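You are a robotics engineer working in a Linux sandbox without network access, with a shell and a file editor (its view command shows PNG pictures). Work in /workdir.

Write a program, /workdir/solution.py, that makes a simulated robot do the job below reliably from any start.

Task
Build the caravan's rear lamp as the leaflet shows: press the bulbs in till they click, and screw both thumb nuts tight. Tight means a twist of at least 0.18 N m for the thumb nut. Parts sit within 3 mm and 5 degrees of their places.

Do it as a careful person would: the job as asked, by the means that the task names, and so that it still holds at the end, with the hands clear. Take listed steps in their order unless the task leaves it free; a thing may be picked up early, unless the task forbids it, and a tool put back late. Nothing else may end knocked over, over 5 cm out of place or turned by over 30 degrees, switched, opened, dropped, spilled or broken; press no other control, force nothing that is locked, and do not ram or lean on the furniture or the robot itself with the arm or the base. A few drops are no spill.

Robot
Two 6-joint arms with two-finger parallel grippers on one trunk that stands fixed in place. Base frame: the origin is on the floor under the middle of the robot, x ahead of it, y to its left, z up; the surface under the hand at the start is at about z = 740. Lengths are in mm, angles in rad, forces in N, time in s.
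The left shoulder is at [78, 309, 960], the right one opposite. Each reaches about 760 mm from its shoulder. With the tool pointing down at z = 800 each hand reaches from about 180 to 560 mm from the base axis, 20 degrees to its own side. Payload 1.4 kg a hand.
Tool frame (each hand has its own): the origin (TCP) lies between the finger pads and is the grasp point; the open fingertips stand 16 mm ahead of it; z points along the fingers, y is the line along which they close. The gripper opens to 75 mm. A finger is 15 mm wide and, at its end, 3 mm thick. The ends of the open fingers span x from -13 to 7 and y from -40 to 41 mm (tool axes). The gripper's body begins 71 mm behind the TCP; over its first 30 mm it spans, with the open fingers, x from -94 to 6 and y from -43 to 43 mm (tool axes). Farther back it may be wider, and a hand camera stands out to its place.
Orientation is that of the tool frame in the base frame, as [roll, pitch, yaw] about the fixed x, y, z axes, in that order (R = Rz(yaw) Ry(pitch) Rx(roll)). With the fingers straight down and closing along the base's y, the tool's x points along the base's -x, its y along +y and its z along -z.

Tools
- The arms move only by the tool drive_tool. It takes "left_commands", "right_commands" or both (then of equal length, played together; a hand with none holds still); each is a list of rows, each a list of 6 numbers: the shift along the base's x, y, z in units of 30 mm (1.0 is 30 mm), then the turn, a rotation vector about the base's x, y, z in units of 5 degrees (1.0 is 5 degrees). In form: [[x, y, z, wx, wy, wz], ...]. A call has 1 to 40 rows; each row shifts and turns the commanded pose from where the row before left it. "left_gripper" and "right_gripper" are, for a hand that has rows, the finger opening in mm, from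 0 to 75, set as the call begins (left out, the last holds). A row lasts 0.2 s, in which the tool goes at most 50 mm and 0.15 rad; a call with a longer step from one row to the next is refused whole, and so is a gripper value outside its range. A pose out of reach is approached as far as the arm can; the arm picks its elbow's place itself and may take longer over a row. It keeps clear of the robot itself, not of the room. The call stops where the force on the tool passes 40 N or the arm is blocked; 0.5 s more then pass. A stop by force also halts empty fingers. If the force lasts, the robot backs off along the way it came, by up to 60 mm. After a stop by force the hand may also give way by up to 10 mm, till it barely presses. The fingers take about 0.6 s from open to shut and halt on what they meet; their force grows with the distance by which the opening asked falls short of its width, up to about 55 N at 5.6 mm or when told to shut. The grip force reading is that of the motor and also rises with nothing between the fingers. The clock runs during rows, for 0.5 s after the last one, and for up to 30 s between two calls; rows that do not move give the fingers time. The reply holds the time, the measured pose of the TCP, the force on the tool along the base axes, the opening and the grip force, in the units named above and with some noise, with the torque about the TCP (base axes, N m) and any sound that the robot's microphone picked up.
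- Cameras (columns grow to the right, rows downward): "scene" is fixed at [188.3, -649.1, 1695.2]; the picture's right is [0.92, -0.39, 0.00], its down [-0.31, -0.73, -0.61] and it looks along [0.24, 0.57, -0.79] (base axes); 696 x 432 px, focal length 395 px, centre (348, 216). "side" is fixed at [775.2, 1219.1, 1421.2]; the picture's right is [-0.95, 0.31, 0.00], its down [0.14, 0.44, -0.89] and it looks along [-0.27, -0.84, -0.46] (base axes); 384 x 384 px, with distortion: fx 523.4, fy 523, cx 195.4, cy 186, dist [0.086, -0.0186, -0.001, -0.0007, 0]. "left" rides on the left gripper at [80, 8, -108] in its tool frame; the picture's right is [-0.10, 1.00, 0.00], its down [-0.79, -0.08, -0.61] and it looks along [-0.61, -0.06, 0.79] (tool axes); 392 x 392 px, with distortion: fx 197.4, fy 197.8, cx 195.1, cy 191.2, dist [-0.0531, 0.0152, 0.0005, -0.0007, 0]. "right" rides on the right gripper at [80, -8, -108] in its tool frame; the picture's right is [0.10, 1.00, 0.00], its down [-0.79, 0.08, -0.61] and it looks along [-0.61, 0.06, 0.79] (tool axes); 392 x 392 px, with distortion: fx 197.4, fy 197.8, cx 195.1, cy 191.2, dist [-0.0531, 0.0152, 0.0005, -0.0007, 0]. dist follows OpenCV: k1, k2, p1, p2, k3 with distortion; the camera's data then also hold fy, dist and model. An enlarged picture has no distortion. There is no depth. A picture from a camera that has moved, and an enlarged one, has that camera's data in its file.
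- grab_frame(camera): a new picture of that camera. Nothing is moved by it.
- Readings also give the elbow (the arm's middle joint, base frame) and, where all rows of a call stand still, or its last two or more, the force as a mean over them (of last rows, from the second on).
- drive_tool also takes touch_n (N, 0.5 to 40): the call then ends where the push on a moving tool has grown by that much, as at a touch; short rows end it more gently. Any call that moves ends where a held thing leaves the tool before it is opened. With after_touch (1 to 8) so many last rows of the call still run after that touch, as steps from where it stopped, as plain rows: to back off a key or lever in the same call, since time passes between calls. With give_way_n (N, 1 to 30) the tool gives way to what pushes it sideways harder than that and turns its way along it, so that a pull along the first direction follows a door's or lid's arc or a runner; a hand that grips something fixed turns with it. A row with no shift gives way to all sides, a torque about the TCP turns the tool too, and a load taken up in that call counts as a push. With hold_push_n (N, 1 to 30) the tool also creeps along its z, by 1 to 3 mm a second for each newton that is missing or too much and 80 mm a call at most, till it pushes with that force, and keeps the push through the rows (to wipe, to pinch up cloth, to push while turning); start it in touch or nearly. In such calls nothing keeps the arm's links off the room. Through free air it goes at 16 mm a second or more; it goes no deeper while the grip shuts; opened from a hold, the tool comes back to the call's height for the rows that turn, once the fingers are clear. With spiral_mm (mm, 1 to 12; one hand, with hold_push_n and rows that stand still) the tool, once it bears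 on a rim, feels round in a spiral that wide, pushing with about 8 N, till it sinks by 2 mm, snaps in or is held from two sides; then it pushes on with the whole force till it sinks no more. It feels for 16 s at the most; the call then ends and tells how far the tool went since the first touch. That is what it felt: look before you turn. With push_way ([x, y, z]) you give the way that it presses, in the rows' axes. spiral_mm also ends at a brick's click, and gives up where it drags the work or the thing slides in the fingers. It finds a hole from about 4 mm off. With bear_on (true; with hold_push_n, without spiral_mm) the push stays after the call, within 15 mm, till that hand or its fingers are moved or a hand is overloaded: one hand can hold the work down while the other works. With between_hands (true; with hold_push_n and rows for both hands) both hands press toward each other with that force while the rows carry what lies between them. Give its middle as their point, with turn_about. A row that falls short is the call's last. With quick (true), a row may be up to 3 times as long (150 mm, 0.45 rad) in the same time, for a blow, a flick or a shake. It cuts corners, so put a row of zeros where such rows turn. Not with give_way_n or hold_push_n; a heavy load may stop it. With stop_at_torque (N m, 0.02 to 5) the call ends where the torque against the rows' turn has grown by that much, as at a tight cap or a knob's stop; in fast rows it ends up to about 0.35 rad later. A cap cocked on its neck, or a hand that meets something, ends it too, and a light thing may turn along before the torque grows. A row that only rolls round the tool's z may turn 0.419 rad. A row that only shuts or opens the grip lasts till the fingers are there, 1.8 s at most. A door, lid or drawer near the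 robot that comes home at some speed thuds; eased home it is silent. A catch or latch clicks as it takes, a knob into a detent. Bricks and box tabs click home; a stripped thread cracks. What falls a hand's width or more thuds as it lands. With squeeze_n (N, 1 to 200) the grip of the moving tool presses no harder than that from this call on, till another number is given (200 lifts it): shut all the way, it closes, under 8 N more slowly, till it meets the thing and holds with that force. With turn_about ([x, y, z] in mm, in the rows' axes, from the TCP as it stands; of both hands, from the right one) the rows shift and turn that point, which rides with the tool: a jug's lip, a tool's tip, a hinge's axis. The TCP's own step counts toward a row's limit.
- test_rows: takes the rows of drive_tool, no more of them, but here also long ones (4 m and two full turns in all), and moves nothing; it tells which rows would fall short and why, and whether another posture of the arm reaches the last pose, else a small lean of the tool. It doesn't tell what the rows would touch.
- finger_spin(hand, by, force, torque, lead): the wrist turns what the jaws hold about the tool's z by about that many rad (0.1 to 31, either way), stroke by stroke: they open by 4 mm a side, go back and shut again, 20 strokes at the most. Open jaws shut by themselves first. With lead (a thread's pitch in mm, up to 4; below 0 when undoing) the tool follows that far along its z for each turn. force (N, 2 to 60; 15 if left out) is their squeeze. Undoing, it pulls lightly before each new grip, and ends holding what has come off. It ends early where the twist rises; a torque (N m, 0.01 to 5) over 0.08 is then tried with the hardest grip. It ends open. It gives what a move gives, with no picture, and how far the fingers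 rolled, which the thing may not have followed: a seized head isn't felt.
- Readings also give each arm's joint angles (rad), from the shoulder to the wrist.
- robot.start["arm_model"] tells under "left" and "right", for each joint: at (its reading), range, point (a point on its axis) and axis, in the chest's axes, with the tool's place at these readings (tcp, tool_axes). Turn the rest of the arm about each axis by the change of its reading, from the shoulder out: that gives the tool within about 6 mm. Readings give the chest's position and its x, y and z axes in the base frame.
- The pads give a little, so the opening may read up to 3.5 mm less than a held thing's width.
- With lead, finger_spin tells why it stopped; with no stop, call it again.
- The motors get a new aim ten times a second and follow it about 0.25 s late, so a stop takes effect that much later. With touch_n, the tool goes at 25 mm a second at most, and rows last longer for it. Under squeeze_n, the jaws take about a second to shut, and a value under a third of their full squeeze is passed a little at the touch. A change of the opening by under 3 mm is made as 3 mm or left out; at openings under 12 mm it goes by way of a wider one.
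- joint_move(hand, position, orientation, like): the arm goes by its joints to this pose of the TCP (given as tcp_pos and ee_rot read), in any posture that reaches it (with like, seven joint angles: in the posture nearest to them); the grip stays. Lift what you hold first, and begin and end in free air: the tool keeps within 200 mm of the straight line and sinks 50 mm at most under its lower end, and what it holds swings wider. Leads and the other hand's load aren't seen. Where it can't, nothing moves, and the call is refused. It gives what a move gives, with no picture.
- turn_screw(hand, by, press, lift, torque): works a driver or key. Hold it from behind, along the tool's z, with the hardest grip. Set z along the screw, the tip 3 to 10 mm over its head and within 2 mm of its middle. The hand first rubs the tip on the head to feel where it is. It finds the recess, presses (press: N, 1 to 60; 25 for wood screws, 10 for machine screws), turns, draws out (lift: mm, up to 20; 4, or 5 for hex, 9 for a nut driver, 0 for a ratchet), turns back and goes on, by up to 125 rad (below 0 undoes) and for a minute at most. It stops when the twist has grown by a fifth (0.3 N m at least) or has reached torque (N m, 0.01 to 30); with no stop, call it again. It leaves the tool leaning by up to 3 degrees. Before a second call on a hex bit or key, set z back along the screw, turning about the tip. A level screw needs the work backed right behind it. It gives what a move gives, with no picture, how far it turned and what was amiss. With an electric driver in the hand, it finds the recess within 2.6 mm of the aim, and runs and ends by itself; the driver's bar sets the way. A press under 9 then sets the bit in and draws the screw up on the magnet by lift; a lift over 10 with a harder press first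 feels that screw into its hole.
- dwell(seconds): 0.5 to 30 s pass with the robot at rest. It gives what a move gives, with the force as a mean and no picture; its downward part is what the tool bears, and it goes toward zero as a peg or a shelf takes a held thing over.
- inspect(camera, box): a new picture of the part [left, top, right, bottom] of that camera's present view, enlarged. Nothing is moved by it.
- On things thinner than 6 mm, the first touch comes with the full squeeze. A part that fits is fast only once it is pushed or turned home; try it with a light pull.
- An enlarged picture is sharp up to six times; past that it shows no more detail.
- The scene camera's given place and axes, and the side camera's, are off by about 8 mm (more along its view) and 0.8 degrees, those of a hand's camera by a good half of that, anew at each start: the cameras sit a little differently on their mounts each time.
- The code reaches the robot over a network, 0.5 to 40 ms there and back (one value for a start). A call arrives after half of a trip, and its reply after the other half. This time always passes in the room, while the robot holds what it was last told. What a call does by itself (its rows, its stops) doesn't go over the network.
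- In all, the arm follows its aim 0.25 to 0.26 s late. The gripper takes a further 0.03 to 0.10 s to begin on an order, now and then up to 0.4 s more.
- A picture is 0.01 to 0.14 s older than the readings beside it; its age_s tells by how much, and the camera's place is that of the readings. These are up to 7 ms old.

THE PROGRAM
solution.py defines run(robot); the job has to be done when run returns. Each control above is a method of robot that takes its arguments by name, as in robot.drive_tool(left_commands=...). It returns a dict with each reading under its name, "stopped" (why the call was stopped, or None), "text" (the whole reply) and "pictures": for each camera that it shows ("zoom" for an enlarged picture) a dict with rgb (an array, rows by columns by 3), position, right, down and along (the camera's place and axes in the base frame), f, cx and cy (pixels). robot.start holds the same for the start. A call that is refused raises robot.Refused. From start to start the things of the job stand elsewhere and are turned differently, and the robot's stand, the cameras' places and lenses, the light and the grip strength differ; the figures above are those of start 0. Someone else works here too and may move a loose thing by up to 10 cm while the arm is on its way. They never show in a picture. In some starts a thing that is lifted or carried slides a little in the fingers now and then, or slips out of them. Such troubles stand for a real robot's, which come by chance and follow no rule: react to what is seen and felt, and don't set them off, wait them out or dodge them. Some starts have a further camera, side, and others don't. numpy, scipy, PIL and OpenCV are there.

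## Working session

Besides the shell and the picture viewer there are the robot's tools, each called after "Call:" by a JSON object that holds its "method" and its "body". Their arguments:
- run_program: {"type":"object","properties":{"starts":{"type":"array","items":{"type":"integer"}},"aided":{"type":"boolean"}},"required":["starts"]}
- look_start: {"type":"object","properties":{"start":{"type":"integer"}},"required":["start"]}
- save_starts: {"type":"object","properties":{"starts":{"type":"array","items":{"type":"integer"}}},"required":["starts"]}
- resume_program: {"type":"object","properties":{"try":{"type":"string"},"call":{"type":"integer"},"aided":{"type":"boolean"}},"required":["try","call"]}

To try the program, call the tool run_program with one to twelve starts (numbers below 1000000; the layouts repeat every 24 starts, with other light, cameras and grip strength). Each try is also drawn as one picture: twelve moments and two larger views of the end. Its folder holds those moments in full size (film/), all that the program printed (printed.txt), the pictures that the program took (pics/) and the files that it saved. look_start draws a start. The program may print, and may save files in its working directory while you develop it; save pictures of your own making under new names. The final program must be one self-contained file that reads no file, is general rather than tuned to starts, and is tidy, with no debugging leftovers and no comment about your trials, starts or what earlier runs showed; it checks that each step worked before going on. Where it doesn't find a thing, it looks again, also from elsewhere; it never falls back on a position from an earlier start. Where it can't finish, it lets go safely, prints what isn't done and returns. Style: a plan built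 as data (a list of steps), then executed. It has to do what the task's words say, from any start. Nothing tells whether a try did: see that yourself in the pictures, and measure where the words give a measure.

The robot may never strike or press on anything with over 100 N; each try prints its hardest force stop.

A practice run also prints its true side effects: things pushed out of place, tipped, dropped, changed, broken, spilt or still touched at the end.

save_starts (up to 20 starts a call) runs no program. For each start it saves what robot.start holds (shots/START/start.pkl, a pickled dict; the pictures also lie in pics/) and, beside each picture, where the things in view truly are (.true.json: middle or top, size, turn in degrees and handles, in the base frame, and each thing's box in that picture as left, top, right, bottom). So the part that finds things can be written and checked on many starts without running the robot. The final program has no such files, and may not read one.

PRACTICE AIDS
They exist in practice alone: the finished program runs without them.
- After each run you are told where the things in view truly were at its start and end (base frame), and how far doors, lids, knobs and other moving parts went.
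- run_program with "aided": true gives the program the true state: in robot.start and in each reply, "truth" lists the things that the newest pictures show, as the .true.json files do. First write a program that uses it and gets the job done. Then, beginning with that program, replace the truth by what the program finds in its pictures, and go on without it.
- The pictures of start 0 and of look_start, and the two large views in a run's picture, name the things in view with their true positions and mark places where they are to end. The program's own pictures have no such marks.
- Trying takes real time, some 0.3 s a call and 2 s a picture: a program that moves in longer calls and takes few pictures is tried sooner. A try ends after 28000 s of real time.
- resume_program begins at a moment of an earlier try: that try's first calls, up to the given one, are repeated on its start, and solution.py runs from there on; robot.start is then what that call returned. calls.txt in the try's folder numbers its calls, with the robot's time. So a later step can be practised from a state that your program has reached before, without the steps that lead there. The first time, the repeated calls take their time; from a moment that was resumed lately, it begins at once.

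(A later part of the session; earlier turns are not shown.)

```bash
cd /workdir && wc -l src/*.py && ls runs | tail -8
```

```text
  122 src/a_geometry.py
  224 src/b_vision.py
   26 src/c_shapes.py
  281 src/d_arm.py
   62 src/e_room.py
   85 src/f_kit.py
  170 src/g_finding.py
  208 src/h_grasps.py
  202 src/i_bench.py
  228 src/j_hands.py
  127 src/k_job.py
 1735 total
029_start9
030_start11
031_start11
032_start11
033_start6
034_start11
035_start11
036_start9
```

```bash
cd /workdir && cat src/j_hands.py
```

```text
# ---------------------------------------------------------------- taking, setting down and fitting

NUT_OPENING = 43
TIGHT = 0.40         # N m as read: the 0.18 asked for, the joints' friction and a margin


def reach_round(arm, T):
    """Bring the open fingers down round a part. Returns whether they got there."""
    arm.line(raised(T, 2), step=8)
    arm.settle(T, 1.3, 4)
    miss = moved(arm.tool(), FINGERTIPS) - moved(T, FINGERTIPS)
    note("reached", miss)
    return miss[2] < 4 and norm(miss) < 6


def slip_over(bench, arm, thing, take):
    """The same for fingers that barely span the part, with tries to either side."""
    for aside in (0, 1, -1, 2, -2):
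        arm.poise(raised(thing.T @ take, 9), FINGERTIPS, 7)
        if not aside and not bench.look_at(arm, thing):
            break
        T = thing.T @ take
        miss = arm.land(T, FINGERTIPS, 9, 0, aside * T[:3, 1])
        note("SLIP OVER", aside, miss)
        if miss[2] < 4:
            return True
        arm.relax()
        arm.line(raised(T, 20), step=6)
    return False


def pick(bench, thing, move):
    """Take the thing. Returns False, with the thing's place corrected, if it lies too far from where it was thought."""
    arm, grip, kind, thought = move.arm, move.grip, thing.kind, thing.T
    hover = arm.above(thought @ move.take, 60)
    bench.travel(arm, hover, grip.opening)
    if not bench.look_at(arm, thing):
        raise Trouble(f"the {thing.kind.name} is not where it was")
    if thing.kind is not kind:
        return False
    spins = thing.T @ grip.spins if kind.period != 360 else thing.T[None]
    thing.T = spins[norm(spins - thought, axis=(1, 2)).argmin()]
    change = log(inv(thought) @ thing.T)
    if norm(change[3:]) > 7 or norm(change[:3]) > 7 * DEG:
        return False
    T = thing.T @ move.take
    arm.line(arm.above(T, 30))
    snug = grip.fits and grip.opening - grip.most < 3
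    if not (slip_over(bench, arm, thing, move.take) if snug else reach_round(arm, T)):
        arm.relax()
        arm.line(arm.above(T, 40), step=8)
        return False
    before, T = arm.tool(), thing.T @ move.take
    arm.grip(0, squeeze_n=grip.squeeze)
    note("gripped", arm.value("opening"), arm.value("grip_force"), log(inv(before) @ arm.tool())[3:])
    if not grip.least < arm.value("opening") < grip.most:
        raise Trouble(f"the fingers closed to {arm.value('opening')} mm on the {thing.kind.name}")
    error = log(inv(T) @ arm.tool())
    arm.load, arm.grasp, arm.hold = thing, grip, inv(move.take @ exp(error * [0, 1, 0, 1, 0, 1]))
    arm.line(raised(T, 20), step=8)
    arm.line(arm.above(T, 60))
    bench.look_at_load(arm, fresh=True)
    return True


def withdraw(arm, opening):
    """Stop pushing, open the fingers and lift them clear."""
    arm.relax()
    T = arm.tool()
    if arm.load:
        arm.load.T, arm.load = T @ arm.hold, None
    arm.grip(opening)
    arm.line(raised(T, 22), step=6)
    arm.line(arm.above(T, 65))


def tool_for(arm, place, put):
    """The tool pose that brings the load, as it really sits, to the place; spun like the planned pose put."""
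    spin = yaw_of(put @ arm.hold)
    if arm.load.kind in (FRAME, *LENSES):
        spin = np.round(spin / np.pi) * np.pi
    return place @ pose(R=turn(2, spin)) @ inv(arm.hold)


def set_down(bench, move):
    arm, thing = move.arm, move.arm.load
    bench.travel(arm, arm.above(tool_for(arm, move.place, move.put), 40))
    bench.look_at_load(arm)
    T = tool_for(arm, move.place, move.put)
    arm.line(raised(T, 8), step=8)
    arm.lower(T, (0, 0, 0), 0, 1.5)
    note("set down", (arm.tool() - T)[:3, 3])
    if norm((arm.tool() - T)[:3, 3]) > 15:
        raise Trouble(f"the {thing.kind.name} does not come down on the table")
    withdraw(arm, move.grip.opening)
    thing.T = move.place
    if move.rights:
        thing.kind = thing.kind.righter


def fetch(bench, things, goal, lift):
    """Get one of the things into a grip that can fit it at the goal, by way of other places on the table if need be."""
    for _ in range(14):
        plans = itertools.chain(((thing, next_move(bench.arms, thing, goal, bench.things, lift)) for thing in things),
                                ((thing, first_hold(bench.arms, thing, bench.things)) for thing in things))
        thing, move = next((plan for plan in plans if plan[1]), (None, None))
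        if move is None:
            break
        things = [thing]
        note("move", thing.kind.name, thing.T[:3, 3], move.merit, move.arm.hand, move.place is goal, move.grip.opening,
             np.degrees(np.arccos(-(thing.T @ move.take)[2, 2])), move.place is not None and np.degrees(np.arccos(-(move.place @ move.put)[2, 2])))
        if pick(bench, thing, move):
            if move.place is goal:
                return move
            set_down(bench, spare_place(move.arm, bench.others()) if move.place is None else move)
    raise Trouble("no part is found that can be taken to its place")


def insert(bench, move, step):
    """Put the load into its seat on the lamp; where it catches on an edge, lift it and try a little aside."""
    arm, seat, y = move.arm, step.seat, step.seat[1, 3]
    lamp = bench.lamp.T
    T = tool_for(arm, lamp @ seat, move.put)
    bench.travel(arm, arm.above(T, step.lift + 18))
    arm.line(raised(T, step.lift), step=8)
    for attempt, (across, along) in enumerate(((0, 0), (0, 1.2), (0, -1.2), (1, 0), (-1, 0), (0, 2.4), (0, -2.4))):
        bench.look_at_load(arm)
        foot = arm.hold[:3, 3]
        arm.poise(raised(tool_for(arm, lamp @ seat, move.put), step.rim), foot, 7)
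        seen = bench.sight_lamp(arm, ((y - 70, y + 70), (-185, 185)))
        lamp = bench.lamp.T if seen is None else seen
        T = tool_for(arm, lamp @ seat, move.put)
        aside = across * T[:3, 1] + along * np.cross(UP, T[:3, 1])
        miss = arm.land(raised(T, step.short), foot, step.rim - step.short, 3.0, aside)
        note("INSERT", attempt, miss, arm.value("force"), (arm.commanded() - arm.motors()) * 1e3)
        if miss[2] < 2.5 and norm(miss[:2]) < 5:
            return
        arm.relax()
        arm.line(raised(T, min(step.lift, step.rim + 12)), step=6)
    raise Trouble(f"the {arm.load.kind.name} does not go into its seat")


def press_home(arm, T, foot):
    """Press harder and harder, as far as the joints allow, till a click is heard. Returns whether it was."""
    for force in range(6, 37, 3):
        q = arm.bearing(T, force, foot)
        if abs(q - arm.joints(T)).max() > 0.2 or arm.drive([q] * 2, may_stop=True) or arm.clicked:
            break
    note("pushed", force, moved(arm.tool(), foot) - moved(T, foot), arm.value("force"), arm.reply.get("heard"))
    arm.relax()
    return arm.clicked


def press_from_above(bench, bulb):
    """Take a bulb that stands in its socket with upright fingers and press it home. Returns whether it clicked."""
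    options = [(arm, *rate(arm, UPRIGHT, bulb.T, bench.others(bulb), 25)) for arm in bench.arms]
    arm, merit, tools = max(options, key=lambda option: option[1].max())
    T = bulb.T @ tools[merit.argmax()]
    bench.travel(arm, arm.above(T, 45), UPRIGHT.opening)
    arm.line(arm.above(T, 25))
    clicked = False
    if reach_round(arm, T):
        arm.grip(0, squeeze_n=UPRIGHT.squeeze)
        arm.clicked = False
        clicked = press_home(arm, arm.tool(), moved(inv(T), bulb.T[:3, 3]))
    withdraw(arm, UPRIGHT.opening)
    return clicked


def strokes(bench, nut):
    """The arm and the tool poses, clockwise round the stud, of the longest stroke that there is room for."""
    spins, best = pose(R=turn(2, np.arange(0, -720, -4) * DEG)), (0, None, None)
    for arm, lean in itertools.product(bench.arms, range(10, 31, 4)):
        tools = nut.T @ spins @ middle(0, 14) @ pose(R=leaning(0, lean * DEG)) @ pose([2, 0, -9])
        free = (arm.slack(raised(tools, 6)) > 0.06) & (abs(arm.joints(tools)[:, 5]) < 1.7)
        free[free] = clearance(tools[free], hand_points(arm.hand, NUT_OPENING), bench.others(nut)) > 5
        for able, run in itertools.groupby(range(len(free)), free.__getitem__):
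            run = list(run)
            if able and len(run) - lean / 2 + 5 > best[0]:
                best = len(run) - lean / 2 + 5, arm, tools[run]
    if best[0] < 3:
        raise Trouble("no hand has room to turn the thumb nut")
    note("strokes", best[1].hand, len(best[2]) * 4, np.degrees(np.arccos(-best[2][0, 2, 2])))
    return best[1:]


def twist(arm, tools, force=0.0, **options):
    """Lead the tool through these poses. Returns whether it was stopped."""
    q = arm.joints(tools)
    push = [arm.bearing(T, force, FINGERTIPS) for T in tools[1:]]
    return arm.drive(push + LAG * np.tanh(np.diff(q, axis=0) / 0.002), **options)


def screw_down(bench, nut):
    """Turn the nut stroke by stroke, in small steps wherever it resists, till the twist read is enough.

    Returns the arm that did it."""
    arm, tools = strokes(bench, nut)
    at, last, torques = len(tools) // 2, len(tools) - 1, [0.0]
    bench.travel(arm, arm.above(tools[at], 45), NUT_OPENING)
    arm.line(arm.above(tools[at], 22))
    if not reach_round(arm, tools[at]):
        raise Trouble("the fingers do not get round the thumb nut")
    for _ in range(10 * 90 // last + 2):
        twist(arm, tools[np.linspace(at, 0, at // 4 + 2).astype(int)], quick=True)
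        arm.grip(0, squeeze_n=45)
        if abs(arm.value("opening") - 27) > 3:
            raise Trouble(f"the fingers closed to {arm.value('opening')} mm on the thumb nut")
        at, checking = 0, 0
        while at < last:
            if checking or max(torques[-2:]) > 0.2:
                twist(arm, tools[at:at + 2])
                at, checking = at + 1, max(checking - 1, 0)
            elif twist(arm, tools[np.linspace(at, last, (last - at) // 2 + 2).astype(int)], 1.5, stop_at_torque=0.22, may_stop=True):
                at, checking = max(at, norm((tools - arm.tool())[:, :3, :3], axis=(1, 2)).argmin()), 2
            else:
                at = last
            torques.append(arm.value("ft_torque")[2])
            if not checking and min(torques[-2:]) > 0.8 * TIGHT and np.mean(torques[-2:]) > TIGHT:
                note("TIGHT", torques[-10:])
                withdraw(arm, NUT_OPENING)
                return arm
        note("stroke", len(torques), torques[-3:], arm.value("force"), arm.value("opening"), (arm.tool() - tools[at])[:3, 3], arm.reply.get("heard"))
        arm.relax()
        arm.grip(NUT_OPENING)
    raise Trouble("the thumb nut turns without getting tight")
```

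```bash
cd /workdir && cat src/k_job.py
```

```text
# ---------------------------------------------------------------- the job


@dataclass
class Step:
    words: str
    action: object
    kind: Kind = None
    seat: np.ndarray = None      # the part's place on the lamp
    lift: float = 0.0            # how high over its seat the part is free of the rest
    rim: float = 0.0             # how high over its seat it may catch on an edge
    short: float = 0.0           # how far short of its seat it may come to rest before it is fastened


def find_lamp(bench, step):
    bench.calibrate()


def find_parts(bench, step):
    bench.survey()


def put_on(bench, step):
    loose = [thing for thing in bench.things if thing.kind.name == step.kind.name and not thing.fitted]
    move = fetch(bench, sorted(loose, key=lambda thing: -thing.T[1, 3]), bench.lamp.T @ step.seat, step.lift)
    arm, part = move.arm, move.arm.load
    arm.clicked = False
    insert(bench, move, step)
    withdraw(arm, min(arm.value("opening") + 17, 75))
    part.T, part.fast = bench.lamp.T @ step.seat, arm.clicked
    part.fitted = bench.in_place(arm, part, step.short)
    if not part.fitted:
        raise Trouble(f"the {part.kind.name} is not seen in its place")


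def part_of(bench, step):
    fitted = [thing for thing in bench.things if thing.kind is step.kind and thing.fitted]
    return min(fitted, key=lambda thing: norm(thing.T - bench.lamp.T @ step.seat))


def click_in(bench, step):
    bulb = part_of(bench, step)
    if not bulb.fast and not press_from_above(bench, bulb):
        raise Trouble("the bulb does not click")


def tighten(bench, step):
    nut = part_of(bench, step)
    if not bench.in_place(screw_down(bench, nut), nut):
        raise Trouble("the thumb nut is stiff but has not run down")


def look_over(bench, step):
    for thing in bench.things:
        if thing.kind in (*LENSES, FRAME) and not bench.in_place(bench.out or bench.arms[0], thing):
            raise Trouble(f"the {thing.kind.name} is no longer seen in its place")


def across(y, z):
    return pose([0, y, z], turn(2, np.pi / 2))


PLAN = [
    Step("lamp found", find_lamp),
    Step("parts found", find_parts),
    *(Step(f"reflector {i} over its socket", put_on, REFLECTOR, pose([0, y, PAD_TOP]), lift=25, rim=13)
      for i, y in enumerate(SOCKETS, 1)),
    *(step for i, y in enumerate(SOCKETS, 1) for step in (
        Step(f"bulb {i} in its socket", put_on, BULB, pose([0, y, PAD_TOP]), lift=28, rim=13, short=6),
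        Step(f"bulb {i} clicked home", click_in, BULB, pose([0, y, PAD_TOP])))),
    *(Step(f"{kind.name} over bulb {i}", put_on, kind, across(y, DECK), lift=66, rim=27)
      for i, (y, kind) in enumerate(zip(SOCKETS, (ORANGE, RED, WHITE, RED)), 1)),
    Step("frame over the lenses", put_on, FRAME, across(0, 24), lift=64, rim=54),
    *(step for i, y in enumerate(STUDS, 1) for step in (
        Step(f"thumb nut {i} on its stud", put_on, NUT, pose([0, y, 36]), lift=26, rim=14, short=6),
        Step(f"thumb nut {i} tight", tighten, NUT, pose([0, y, 36])))),
    Step("lamp looked over", look_over),
]


def clear_hands(bench):
    """Put down whatever is held and park the arm."""
    arm = bench.out
    if arm is None:
        return
    if arm.load:
        arm.relax()
        arm.line(arm.above(arm.tool(), 20), step=6)
        set_down(bench, spare_place(arm, bench.others()))
    elif bench.room(arm, arm.tool()[None])[0] < 20:
        withdraw(arm, arm.value("opening") + 15 * (arm.value("opening") > 4))
    bench.park(arm)


def attempt(bench, step, tries):
    """Do a step; after a trouble, free the hands, look the table over and try again. Returns whether it was done."""
    for tried in range(tries):
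        try:
            if tried:
                clear_hands(bench)
                if step.kind:
                    bench.survey()
                    note("CHECK", bench, PLAN.index(step))
            step.action(bench, step)
            return True
        except (Trouble, bench.robot.Refused) as trouble:
            print(f"{step.words}: {trouble}")
            note("TROUBLE", step.words, trouble)
    return False


def work(bench, steps):
    """Do the steps in order till one fails. Returns those that are not done."""
    for done, step in enumerate(steps):
        if not attempt(bench, step, 6 if step.kind else 2):
            return steps[done:]
        note("CHECK", bench, PLAN.index(step) + 1)
    return []


def run(robot):
    bench = Bench(robot)
    undone = work(bench, PLAN)
    last = Step("hands clear", lambda bench, step: clear_hands(bench))
    if not attempt(bench, last, 3):
        undone.append(last)
    print("Not done: " + "; ".join(step.words for step in undone) if undone else "The lamp is built.")
```

```bash
cd /workdir && cat src/i_bench.py
```

```text
# ---------------------------------------------------------------- the bench: what is where, and getting about

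PARK = (-35, 8)
SURVEY = ((40, 24), (45, 4), (5, 24), (5, 4), (-30, 24), PARK)      # swing toward the middle and lean (degrees)
FURTHER = ((60, -12), (25, -12), (22, 14), (20, 40), (-12, 40), (-12, -12), (-55, -8), (-55, 20))


def posture(hand, swing, lean):
    return np.array([SIDE[hand] * swing * DEG, 0.25, 1.45, np.pi - lean * DEG - 1.7, 0, 0])


class Bench:
    def __init__(self, robot):
        self.robot, self.calibration = robot, Calibration(robot)
        self.arms = list(self.calibration.arms.values())
        self.lamp = Thing(BASE, self.calibration.lamp(), fitted=True)
        self.things = [self.lamp, STAND, UNSEEN]
        self.out = None                      # the arm that is away from its parking place

    def others(self, *but):
        held = [arm.load for arm in self.arms]
        return [thing for thing in self.things if thing not in held and thing not in but]

    # -- moving

    def room(self, arm, poses):
        """How far hand and load stay from everything at these poses of the tool."""
        points = hand_points(arm.hand, arm.value("opening"))
        if arm.load:
            points = np.vstack([points, moved(arm.hold, outside(arm.load.kind))])
        return np.minimum(clearance(poses, points, self.others()), headroom(poses, points))

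    def travel(self, arm, T, opening=None):
        """Go to T through free air, the other arm parked."""
        if self.out not in (None, arm):
            self.park(self.out)
        self.out = arm
        ends = np.array([arm.tool(), T])
        at_ends, routes = self.room(arm, ends), []
        plenty = 45 if arm.load and arm.load.kind is FRAME else 30
        for rise, fall in ((0, 0), (50, 0), (0, 50), (50, 50), (110, 50), (50, 110), (110, 110), (180, 110), (180, 180)):
            stops = [arm.joints(arm.above(P, up) if up else P) for P, up in zip(ends[[0, 0, 1, 1]], (0, rise, fall, 0))]
            way = arm.tool(np.vstack([np.linspace(a, b, 30) for a, b in zip(stops, stops[1:])]))
            swing = norm((way[:, None] - ends)[..., :3, :] * [100, 100, 100, 1], axis=(2, 3))
            need = np.minimum((at_ends - 3 + swing / 4).min(1), plenty)
            routes.append(((self.room(arm, way) - need).min(), stops))
            if routes[-1][0] >= 0:
                break
        spare, stops = max(routes, key=lambda route: route[0])
        note("travel", len(routes), spare, at_ends)
        arm.sweep([np.clip(q, LOW, HIGH) for q in stops[1:]], grip=opening)

    def park(self, arm):
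        self.out = arm
        self.travel(arm, arm.tool(posture(arm.hand, *PARK)), None if arm.load else 75)
        self.out = None

    def viewpoints(self, arm, targets, ahead, number):
        """Free poses, as unlike as can be, that have one of the targets this far ahead of the fingers."""
        n, draw = 3000, RANDOM.uniform
        P = targets[RANDOM.integers(len(targets), size=n)]
        way = P - waist(arm.hand)
        R = (leaning(np.arctan2(way[:, 1], way[:, 0]), draw(-15, 45, n) * DEG)
             @ turn(0, draw(-40, 40, n) * DEG) @ turn(2, draw(-100, 100, n) * DEG))
        offset = np.c_[draw(-0.1, 0.5, n), draw(-0.2, 0.2, n), np.ones(n)] * draw(*ahead, (n, 1))
        T = pose(P - (R @ offset[..., None])[..., 0], R)
        T = T[arm.slack(T) > 0.1]
        T = T[self.room(arm, T) >= 40]
        Q, chosen = arm.joints(T) * [1, 1, 1, 1, 1, 0.5], [0]
        while len(chosen) < min(number, len(T)):
            chosen.append(np.min([norm(Q - Q[k], axis=1) for k in chosen], 0).argmax())
        return T[chosen[:len(T)]]

    # -- looking

    def shoot(self, arm):
        arm.rest()
        w, h = arm.frame.size
        return Shot(arm, [arm.picture([left, 0, left + 0.55 * w, 0.55 * h]) for left in (0, 0.45 * w)])

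    def screens(self, arm, *but):
        """All that may stand before the arm's camera."""
        eye = inv(arm.camera())
        bodies = arm.screens() + [b for thing in self.others(*but) for b in placed(thing.kind.shape, eye @ thing.T)]
        if arm.load and arm.load not in but:
            bodies += placed(arm.load.kind.shape, inv(arm.lens()) @ arm.hold)
        return bodies

    def sight_lamp(self, arm, spans=((-185, 0), (0, 185)), guess=None):
        """Measure the lamp from where the arm is and learn from it. Returns its pose as seen, or None."""
        arm.rest()
        T, H, scatter = self.calibration.linear(arm, self.calibration.state)
        doubt = 4 * (H @ self.calibration.cover @ H.T + scatter)
        if guess is not None:
            T, doubt = inv(arm.camera()) @ guess, spread(2, 2, 10, 15)
        screens = self.screens(arm, self.lamp)
        if np.trace(doubt[3:, 3:]) > 60:
            T = seek([arm.picture()], LAMP, T, doubt, screens, 0.8, 30).T
        views = [arm.close_up(moved(T, [[x, y, DECK] for x in (-50, 50) for y in span]), 5) for span in spans]
        found = fit(views, LAMP, T, doubt + spread(0.3, 0.3, 1, 1), screens, 8)
        note("lamp", arm.hand, found.share, found.count, (arm.camera() @ found.T)[:3, 3] - self.lamp.T[:3, 3], show=(views, LAMP, found.T, screens))
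        if found.share < 0.7 or found.count < 80:
            return None
        self.calibration.learn(arm, found.T, found.info)
        shift = self.calibration.lamp() @ inv(self.lamp.T)
        for thing in self.things:
            if thing.fitted:
                thing.T = shift @ thing.T
        return arm.camera() @ found.T

    def calibrate(self):
        """Find the lamp, and from many sights of it the errors of both arms."""
        for arm in self.arms:
            arm.sweep([posture(arm.hand, *PARK)], grip=75)
        for arm in self.arms:
            sights = 0
            for swing, lean in SURVEY[:4] + ((25, 30), (55, 20)):
                arm.sweep([posture(arm.hand, swing, lean)])
                if sights:
                    sights += self.sight_lamp(arm) is not None
                    if sights == 3:
                        break
                    continue
                for _, guess in itertools.islice(likely_places([self.shoot(arm)], BASE, [], np.arange(-20, 21, 2) * DEG), 2):
                    if arm is self.arms[0]:
                        self.calibration.state[:3] = *guess[:2, 3], yaw_of(guess)
                    sights = int(self.sight_lamp(arm, guess=guess) is not None)
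                    if sights:
                        break
            if not sights:
                raise Trouble(f"the {arm.hand} camera does not find the lamp's base")
            self.out = arm
            for T in self.viewpoints(arm, moved(self.lamp.T, [[0, y, DECK] for y in SOCKETS]), (110, 220), 9):
                self.travel(arm, T)
                self.sight_lamp(arm)
            self.park(arm)

    def survey(self):
        """Find all loose things anew; while some are missing, look from other places too."""
        shots, kept = [], [thing for thing in self.things if thing.fitted or thing.kind in (STAND.kind, LEAFLET)]
        for postures in (SURVEY, FURTHER):
            for arm, (swing, lean) in itertools.product(self.arms, postures):
                self.travel(arm, arm.tool(posture(arm.hand, swing, lean)), 75)
                shots.append(self.shoot(arm))
            self.things = list(kept)
            find_things(shots, self.things)
            note("survey", [k.name for k in LOOSE if count(k, self.things) < k.number], shots=shots)
            if all(count(kind, self.things) == kind.number for kind in LOOSE):
                break

    def look_at(self, arm, thing):
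        """Measure a thing on the table from close by, and how it lies. Returns whether it is there."""
        kind = thing.kind
        arm.rest()
        view = arm.close_up(moved(inv(arm.camera()) @ thing.T, outside(kind)), 30 if kind.righter else 18)
        shot = Shot(arm, [view], self.screens(arm))
        found = measure(shot, thing, self.others(thing))
        note("look", kind.name, found and (ways_to_lie(kind).index(found[0]), found[1][:3, 3] - thing.T[:3, 3]),
             show=([view], kind.shape, inv(shot.camera) @ (found[1] if found else thing.T), self.screens(arm, thing)),
             raw=(shot, ways_to_lie(kind).index(kind), thing.T))
        if found:
            thing.kind, thing.T = found
        return bool(found)

    def look_at_load(self, arm, fresh=False):
        """Measure how the load sits in the fingers; unless the grip is fresh, only a clear change counts."""
        kind, eye = arm.load.kind, inv(arm.lens())
        view = arm.close_up(moved(eye @ arm.hold, outside(kind)), 18)
        screens, play = self.screens(arm, arm.load), np.diag(np.square([0.7 * DEG, 2 * DEG, 0.7 * DEG, 1, 0.5, 1]))
        slides = [pose(-arm.tool()[2, :3] * [way, 0, way]) for way in (0, 4, 8, 12, 16)]
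        slides += [pose([0, 0, 8], turn(1, angle * DEG)) @ pose([0, 0, -8]) for angle in (-24, -12, 12, 24)]
        still, *slid = (fit([view], kind.outline, eye @ slide @ arm.hold, carried(2 * play, slide @ arm.hold), screens, 12)
                        for slide in slides)
        best = max(slid, key=lambda found: found.share)
        if best.share > max(0.7, still.share + 0.22) and norm((best.T - still.T)[:3, 3]) > 4.5:
            note("SLID", best.share, still.share, log(arm.lens() @ best.T @ inv(arm.hold))[3:])
            arm.hold, fresh = arm.lens() @ best.T, True
        guess, doubt = eye @ arm.hold, carried(play, arm.hold)
        same = fit([view], kind.shape, guess, doubt * 1e-4, screens, 3)
        found = seek([view], kind.shape, guess, doubt, screens, 0.7, 5)
        change = log(arm.lens() @ found.T @ inv(arm.hold))
        note("load", kind.name, found.share, found.count, change[:3] / DEG, change[3:], same.share, still.share, show=([view], kind.shape, found.T, screens), raw=(view, guess, found.T, arm.hold, arm.tool(), screens))
        if found.share > max(0.4, 0 if fresh else same.share + 0.15):
            arm.hold = arm.lens() @ found.T

    def in_place(self, arm, thing, proud=0.0):
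        """Whether a part is seen in its place on the lamp, or up to proud above it: from here, or else from elsewhere."""
        for T in (None, *self.viewpoints(arm, thing.T[None, :3, 3], (90, 150), 3)):
            if T is not None:
                self.travel(arm, T)
            arm.rest()
            C = inv(arm.camera()) @ thing.T
            view, screens = arm.close_up(moved(C, outside(thing.kind))), self.screens(arm, thing)
            found = max((fit([view], thing.kind.outline, C @ pose([0, 0, up]), spread(0.7, 1.5, 1, 2), screens, 12)
                         for up in (0, 3, 6)), key=lambda found: found.share)
            off = log(inv(C) @ found.T)
            note("placed", thing.kind.name, found.share, found.count, off[3:], show=([view], thing.kind.outline, found.T, screens))
            if found.share > 0.55 and found.count > 25 and norm(off[3:5]) < 3 and off[5] < proud + 4:
                return True
        return False
```

```bash
cd /workdir && cat src/d_arm.py
```

```text
# ---------------------------------------------------------------- the arms

STICK = np.array([5, 15, -15, 12, 8, 8]) * 1e-3     # lag at which a joint breaks free (rad)
LAG = np.array([4, 12.5, 9, 6, 6.5, 6.5]) * 1e-3    # and by which it trails once it moves
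STIFF = np.array([80, 80, 80, 15, 10, 10]) * 1e3    # N mm for each rad that a joint is held from its command
SHOULDER = np.eye(6)[1]
ENCODER = np.array([0.7, 0.6, 0.6, 1.2, 1.2, 0.8]) * 1e-3


def camera_of(picture):
    u, _, vt = np.linalg.svd(np.array([picture["right"], picture["down"], picture["along"]], float).T)
    return pose(picture["position"], u @ vt)


def reading_of(reply, hand):
    roll, pitch, yaw = reply[hand + "_ee_rot"]
    return pose(reply[hand + "_tcp_pos"], turn(2, yaw) @ turn(1, pitch) @ turn(0, roll))


def weight_torque(q):
    """Roughly what the arm's own weight puts on shoulder, elbow and pitch (N m)."""
    q = np.moveaxis(np.asarray(q), -1, 0)
    pitch = 1.7 * np.sin(q[1] + q[2] + q[3])
    elbow = pitch + 5.1 * np.sin(q[1] + q[2] - CRANK)
    return np.stack([elbow + 8.5 * np.sin(q[1]), elbow, pitch], -1)


class Arm:
    """One arm. Poses are true ones; Calibration finds its errors: zeros, camera, sag, play and footing."""

    DOUBT = np.r_[np.array([1.5, 1, 1.2, 3, 2.5, 5]) * DEG, [0.45 * DEG] * 3, 4, 4, 7,
                  np.array([0.02, 0.04, 0.1, 0.04, 0.5, 0.8, 0.1]) * DEG, 3, 3, 2]
    USUAL = np.r_[np.zeros(12), np.array([0.05, 0.02, 0.33, 0.09]) * DEG, np.zeros(6)]

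    def __init__(self, robot, hand, errors):
        self.robot, self.hand, self.errors = robot, hand, errors
        self.reply = robot.start
        self.command = reading_of(self.reply, hand)
        self.mount = inv(self.command) @ camera_of(robot.start["pictures"][hand])
        self.frame = View(robot.start["pictures"][hand])
        self.play, self.rested, self.bias = 0.0, None, np.zeros(6)
        self.clicked = False
        self.load, self.grasp, self.hold = None, None, None      # the thing held, its grip, its pose in the tool's frame

    def value(self, name):
        return self.reply[f"{self.hand}_{name}"]

    def motors(self):
        return inverse(self.hand, reading_of(self.reply, self.hand))

    def offsets(self, q, errors=None):
        e = self.errors if errors is None else errors
        sag = weight_torque(q) * e[12:15]
        return e[:6] + np.concatenate([np.full_like(sag[..., :1], -e[15] * self.play), sag, 0 * sag[..., :2]], -1)

    def tool(self, q=None, errors=None):
        q = self.motors() if q is None else q
        return self.footing(errors) @ forward(self.hand, q + self.offsets(q, errors))

    def footing(self, errors=None):
        hub = pose(waist(self.hand))
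        return hub @ exp((self.errors if errors is None else errors)[16:22]) @ inv(hub)

    def lens(self, errors=None):
        """The camera in the tool's frame."""
        return self.mount @ exp((self.errors if errors is None else errors)[6:12])

    def joints(self, T):
        """Motor angles that bring the tool to T."""
        q = inverse(self.hand, inv(self.footing()) @ T)
        return q - self.offsets(q - self.offsets(q))

    def slack(self, T):
        """How far the joints stay from their ends at T (rad); below zero it is out of reach."""
        q = self.joints(T)
        return np.minimum(q - LOW, HIGH - q).min(-1)

    def take(self, reply):
        before = self.motors()[0]
        self.reply = reply
        self.clicked |= any(sound in str(reply.get("heard")) for sound in ("snap", "click"))
        self.play = np.clip(self.play + (self.motors()[0] - before) / 0.003, -1, 1)
        if reply["stopped"]:
            self.command = reading_of(reply, self.hand)
        if self.load and (self.value("opening") < self.grasp.least or "left the tool" in str(reply["stopped"])):
            lost, self.load = self.load, None
            raise Trouble(f"the {lost.kind.name} has slipped out of the fingers")
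        return reply

    def drive(self, angles, grip=None, may_stop=False, **options):
        """Lead the command through these motor angles, one set a row. Returns whether it was stopped."""
        path = [self.command]
        for T in forward(self.hand, np.clip(np.array(angles) + self.bias, LOW - [0, 0, STRETCH, 0, 0, 0], HIGH)):
            A, way = path[-1], log(inv(path[-1]) @ T)
            n = int(max(norm(way[:3]) / 0.14, norm(way[3:]) / 48)) + 1
            path += [between(A, T, i / n) for i in range(1, n)] + [T]
        for first in range(1, len(path), 40):
            rows = []
            for T in path[first:first + 40]:
                twist = log(pose(R=T[:3, :3] @ self.command[:3, :3].T))[:3]
                rows.append([*((T[:3, 3] - self.command[:3, 3]) / 30).tolist(), *(twist / (5 * DEG)).tolist()])
                self.command = T
            call = {self.hand + "_commands": rows, **options}
            if grip is not None:
                call[self.hand + "_gripper"] = float(np.clip(grip, 0, 75))
            if self.take(self.robot.drive_tool(**call))["stopped"]:
                if not may_stop:
                    raise Trouble(self.reply["stopped"])
                return True
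        return False

    def commanded(self):
        return inverse(self.hand, self.command) - self.bias

    def sweep(self, waypoints, step=40.0, **options):
        """Go through these motor angles, evenly in the joints."""
        path, a = [], self.commanded()
        for b in waypoints:
            fine = forward(self.hand, np.linspace(a, b, 21))
            pace = max(np.max(abs(log(inv(A) @ B)) / ([0.085] * 3 + [step * 0.7] * 3)) for A, B in zip(fine, fine[1:]))
            path += list(np.linspace(a, b, int(20 * pace) + 2)[1:])
            a = b
        return self.drive(path, **options)

    def straight(self, q, T, step):
        """Commands for a straight way from the motor angles q to T, each joint ahead by what it trails."""
        A, B = forward(self.hand, q), forward(self.hand, self.joints(T))
        way = log(inv(A) @ B)
        n = int(max(norm(way[:3]) / 0.1, norm(way[3:]) / step)) + 1
        q = inverse(self.hand, np.array([between(A, B, i / n) for i in range(n + 1)]))
        return q[1:] + LAG * np.tanh(np.diff(q, axis=0) * n / 0.005)

    def line(self, T, step=15.0, **options):
        return self.drive(self.straight(self.motors(), T, step), **options)

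    def shake(self, q, which=np.ones(6), gain=0.0):
        """Swing these joints' commands about q ever less, so that they come to rest near it in spite of sticking."""
        swing = np.array([1.5 * (1 - i / 8) * (-1) ** i for i in range(9)])
        self.drive(q + swing[:, None] * STICK * which)
        self.bias = np.clip(self.bias + gain * which * np.clip(q - self.motors(), -0.008, 0.008), -0.012, 0.012)

    def settle(self, T, within=1.0, tries=4, point=(0, 0, 0)):
        """In free air, bring a point of the tool this near to where T puts it."""
        for attempt in range(tries):
            self.shake(self.joints(T), gain=0.25)
            miss = norm((moved(self.tool(), point) - moved(T, point)) * [1, 1, 0.6])
            note("settle", attempt, (moved(self.tool(), point) - moved(T, point)))
            if miss < within:
                break

    def levers(self, q, point):
        """How a point of the tool moves with each joint."""
        return slopes(lambda a: moved(self.tool(a), point), q)

    def poise(self, T, point, height):
        """Come to rest this high over T, on the arc along which the shoulder alone would take the tool there."""
        q = self.joints(T)
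        q += SHOULDER * height / self.levers(q, point)[2, 1]
        self.line(raised(self.tool(q), 2))
        self.shake(q, gain=0.25)

    def aim(self, target, point, within=0.45, tries=8):
        """Trim the wrist till the shoulder alone, going down, would bring a point of the tool to the target."""
        for attempt in range(tries):
            q, way = self.motors(), target - moved(self.tool(), point)
            levers = self.levers(q, point)
            change = np.r_[0, 0, 0, np.linalg.solve(levers[:, [1, 3, 4]], way)[1:], 0]
            misses = abs(change) * norm(levers - np.outer(levers[:, 1], levers[2] / levers[2, 1]), axis=0)
            which = misses > 0.6 * within
            height = -way[2] + levers[2] @ change
            note("aim", attempt, misses[3:5], -way[2])
            if height < 2.5:
                self.drive([q + SHOULDER * ((5 - height) / levers[2, 1] - LAG)] * 2)
            elif norm(misses) < within:
                break
            else:
                self.shake(q + change * which, which, 0.25)

    def above(self, T, height):
        """T raised, and drawn in toward the arm as far as reach demands."""
        inward = (waist(self.hand) - T[:3, 3]) * [1, 1, 0]
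        options = pose(np.outer(np.arange(0, 100, 4), inward / norm(inward)) + height * UP) @ T
        return options[np.minimum(self.slack(options), 0.08).argmax()]

    def grip(self, opening, **options):
        return self.drive([self.commanded()] * 2, opening, **options)

    def rest(self):
        """Let the arm come to a stand, unless it has just done so."""
        if self.rested is not self.reply:
            self.drive([self.commanded()])
            self.rested = self.reply

    def bearing(self, T, force, point):
        """The command with which the tool, held up at T, bears straight down on a point of it with this force."""
        q = self.joints(T)
        return q - force * self.levers(q, point)[2] / STIFF

    def lower(self, T, point, first, force):
        """Bring the tool down to T, the first millimetres by the shoulder alone, and bear on it there."""
        q = self.motors()
        dropped = q - SHOULDER * first / self.levers(q, point)[2, 1]
        start = np.linspace(q, dropped, 3) + SHOULDER * LAG
        way = self.straight(dropped, T, 4)
        push = self.bearing(T, force, point) - self.joints(T)
        return self.drive([*start, *way, *(way[-1] + np.linspace(0.5, 1, 2)[:, None] * push)])

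    def land(self, T, point, rim, force, aside):
        """From the poised pose, go down to T past an edge rim above it, aiming this far aside of the true way.

        Returns how far the point of the tool stays from its place."""
        target = moved(T, point) + rim * UP + aside
        self.aim(target, point)
        self.lower(T, point, (moved(self.tool(), point) - target)[2] + 2, force)
        return moved(self.tool(), point) - moved(T, point)

    def relax(self):
        """Command the pose that the tool has, so that it no longer pushes."""
        self.take(self.robot.joint_move(hand=self.hand, position=self.value("tcp_pos"), orientation=self.value("ee_rot"),
                                        like=self.value("joint angles")))
        self.command = reading_of(self.reply, self.hand)

    def camera(self):
        return self.tool() @ self.lens()

    def picture(self, box=None, finest=np.inf):
        box = [0, 0, *self.frame.size] if box is None else box
        reply = self.robot.inspect(camera=self.hand, box=[int(v) for v in box])
        return View(reply["pictures"]["zoom"], finest)

    def close_up(self, X, margin=15):
        """An enlarged picture round the points X, given in the camera's frame."""
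        X = np.c_[X[:, :2], np.maximum(X[:, 2], 20)]
        p, size = self.frame.pixels(X), self.frame.size
        pad = margin * self.frame.f / X[:, 2].min()
        low, high = np.clip(p.min(0) - pad, 0, size), np.clip(p.max(0) + pad, 0, size)
        side = int(np.clip((high - low).max(), 66, size.min()))
        corner = np.clip((low + high - side) // 2, 0, size - side)
        return self.picture([*corner, *(corner + side)], 3 * X[:, 2].mean())

    def screens(self):
        """The gripper as it stands before its own camera."""
        return placed(gripper(self.value("opening")), inv(self.lens()))


class Calibration:
    """A Kalman filter over the lamp's place and both arms' errors, fed by pictures of the lamp."""

    def __init__(self, robot):
        n = len(Arm.DOUBT)
        self.state = np.r_[0, 0, 0, Arm.USUAL, Arm.USUAL]
        self.cover = np.diag(np.r_[100, 100, 0.3, Arm.DOUBT, Arm.DOUBT] ** 2)
        self.slices = {hand: slice(3 + i * n, 3 + (i + 1) * n) for i, hand in enumerate(SIDE)}
        self.arms = {hand: Arm(robot, hand, self.state[part]) for hand, part in self.slices.items()}

    def lamp(self):
        return on_table(*self.state[:3])

    def expect(self, arm, state, q):
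        errors = state[self.slices[arm.hand]]
        return inv(arm.tool(q, errors) @ arm.lens(errors)) @ on_table(*state[:3])

    def linear(self, arm, state):
        """The lamp as expected in the arm's camera, its slopes by the state, and the readings' scatter."""
        q = arm.motors()
        T = self.expect(arm, state, q)
        H = slopes(lambda s: log(inv(T) @ self.expect(arm, s, q)), state)
        G = slopes(lambda a: log(inv(T) @ self.expect(arm, state, a)), q) * ENCODER
        return T, H, G @ G.T + spread(0.02, 0.02, 0.1, 0.1)

    def learn(self, arm, seen, info):
        """Take in the lamp's pose as seen by the arm's camera."""
        state = self.state.copy()
        for _ in range(3):
            T, H, scatter = self.linear(arm, state)
            gain = self.cover @ H.T @ inv(H @ self.cover @ H.T + scatter + inv(info + 1e-6 * np.eye(6)))
            state = self.state + gain @ (log(inv(T) @ seen) + H @ (state - self.state))
        self.state[:] = state
        self.cover = self.cover - gain @ H @ self.cover
```

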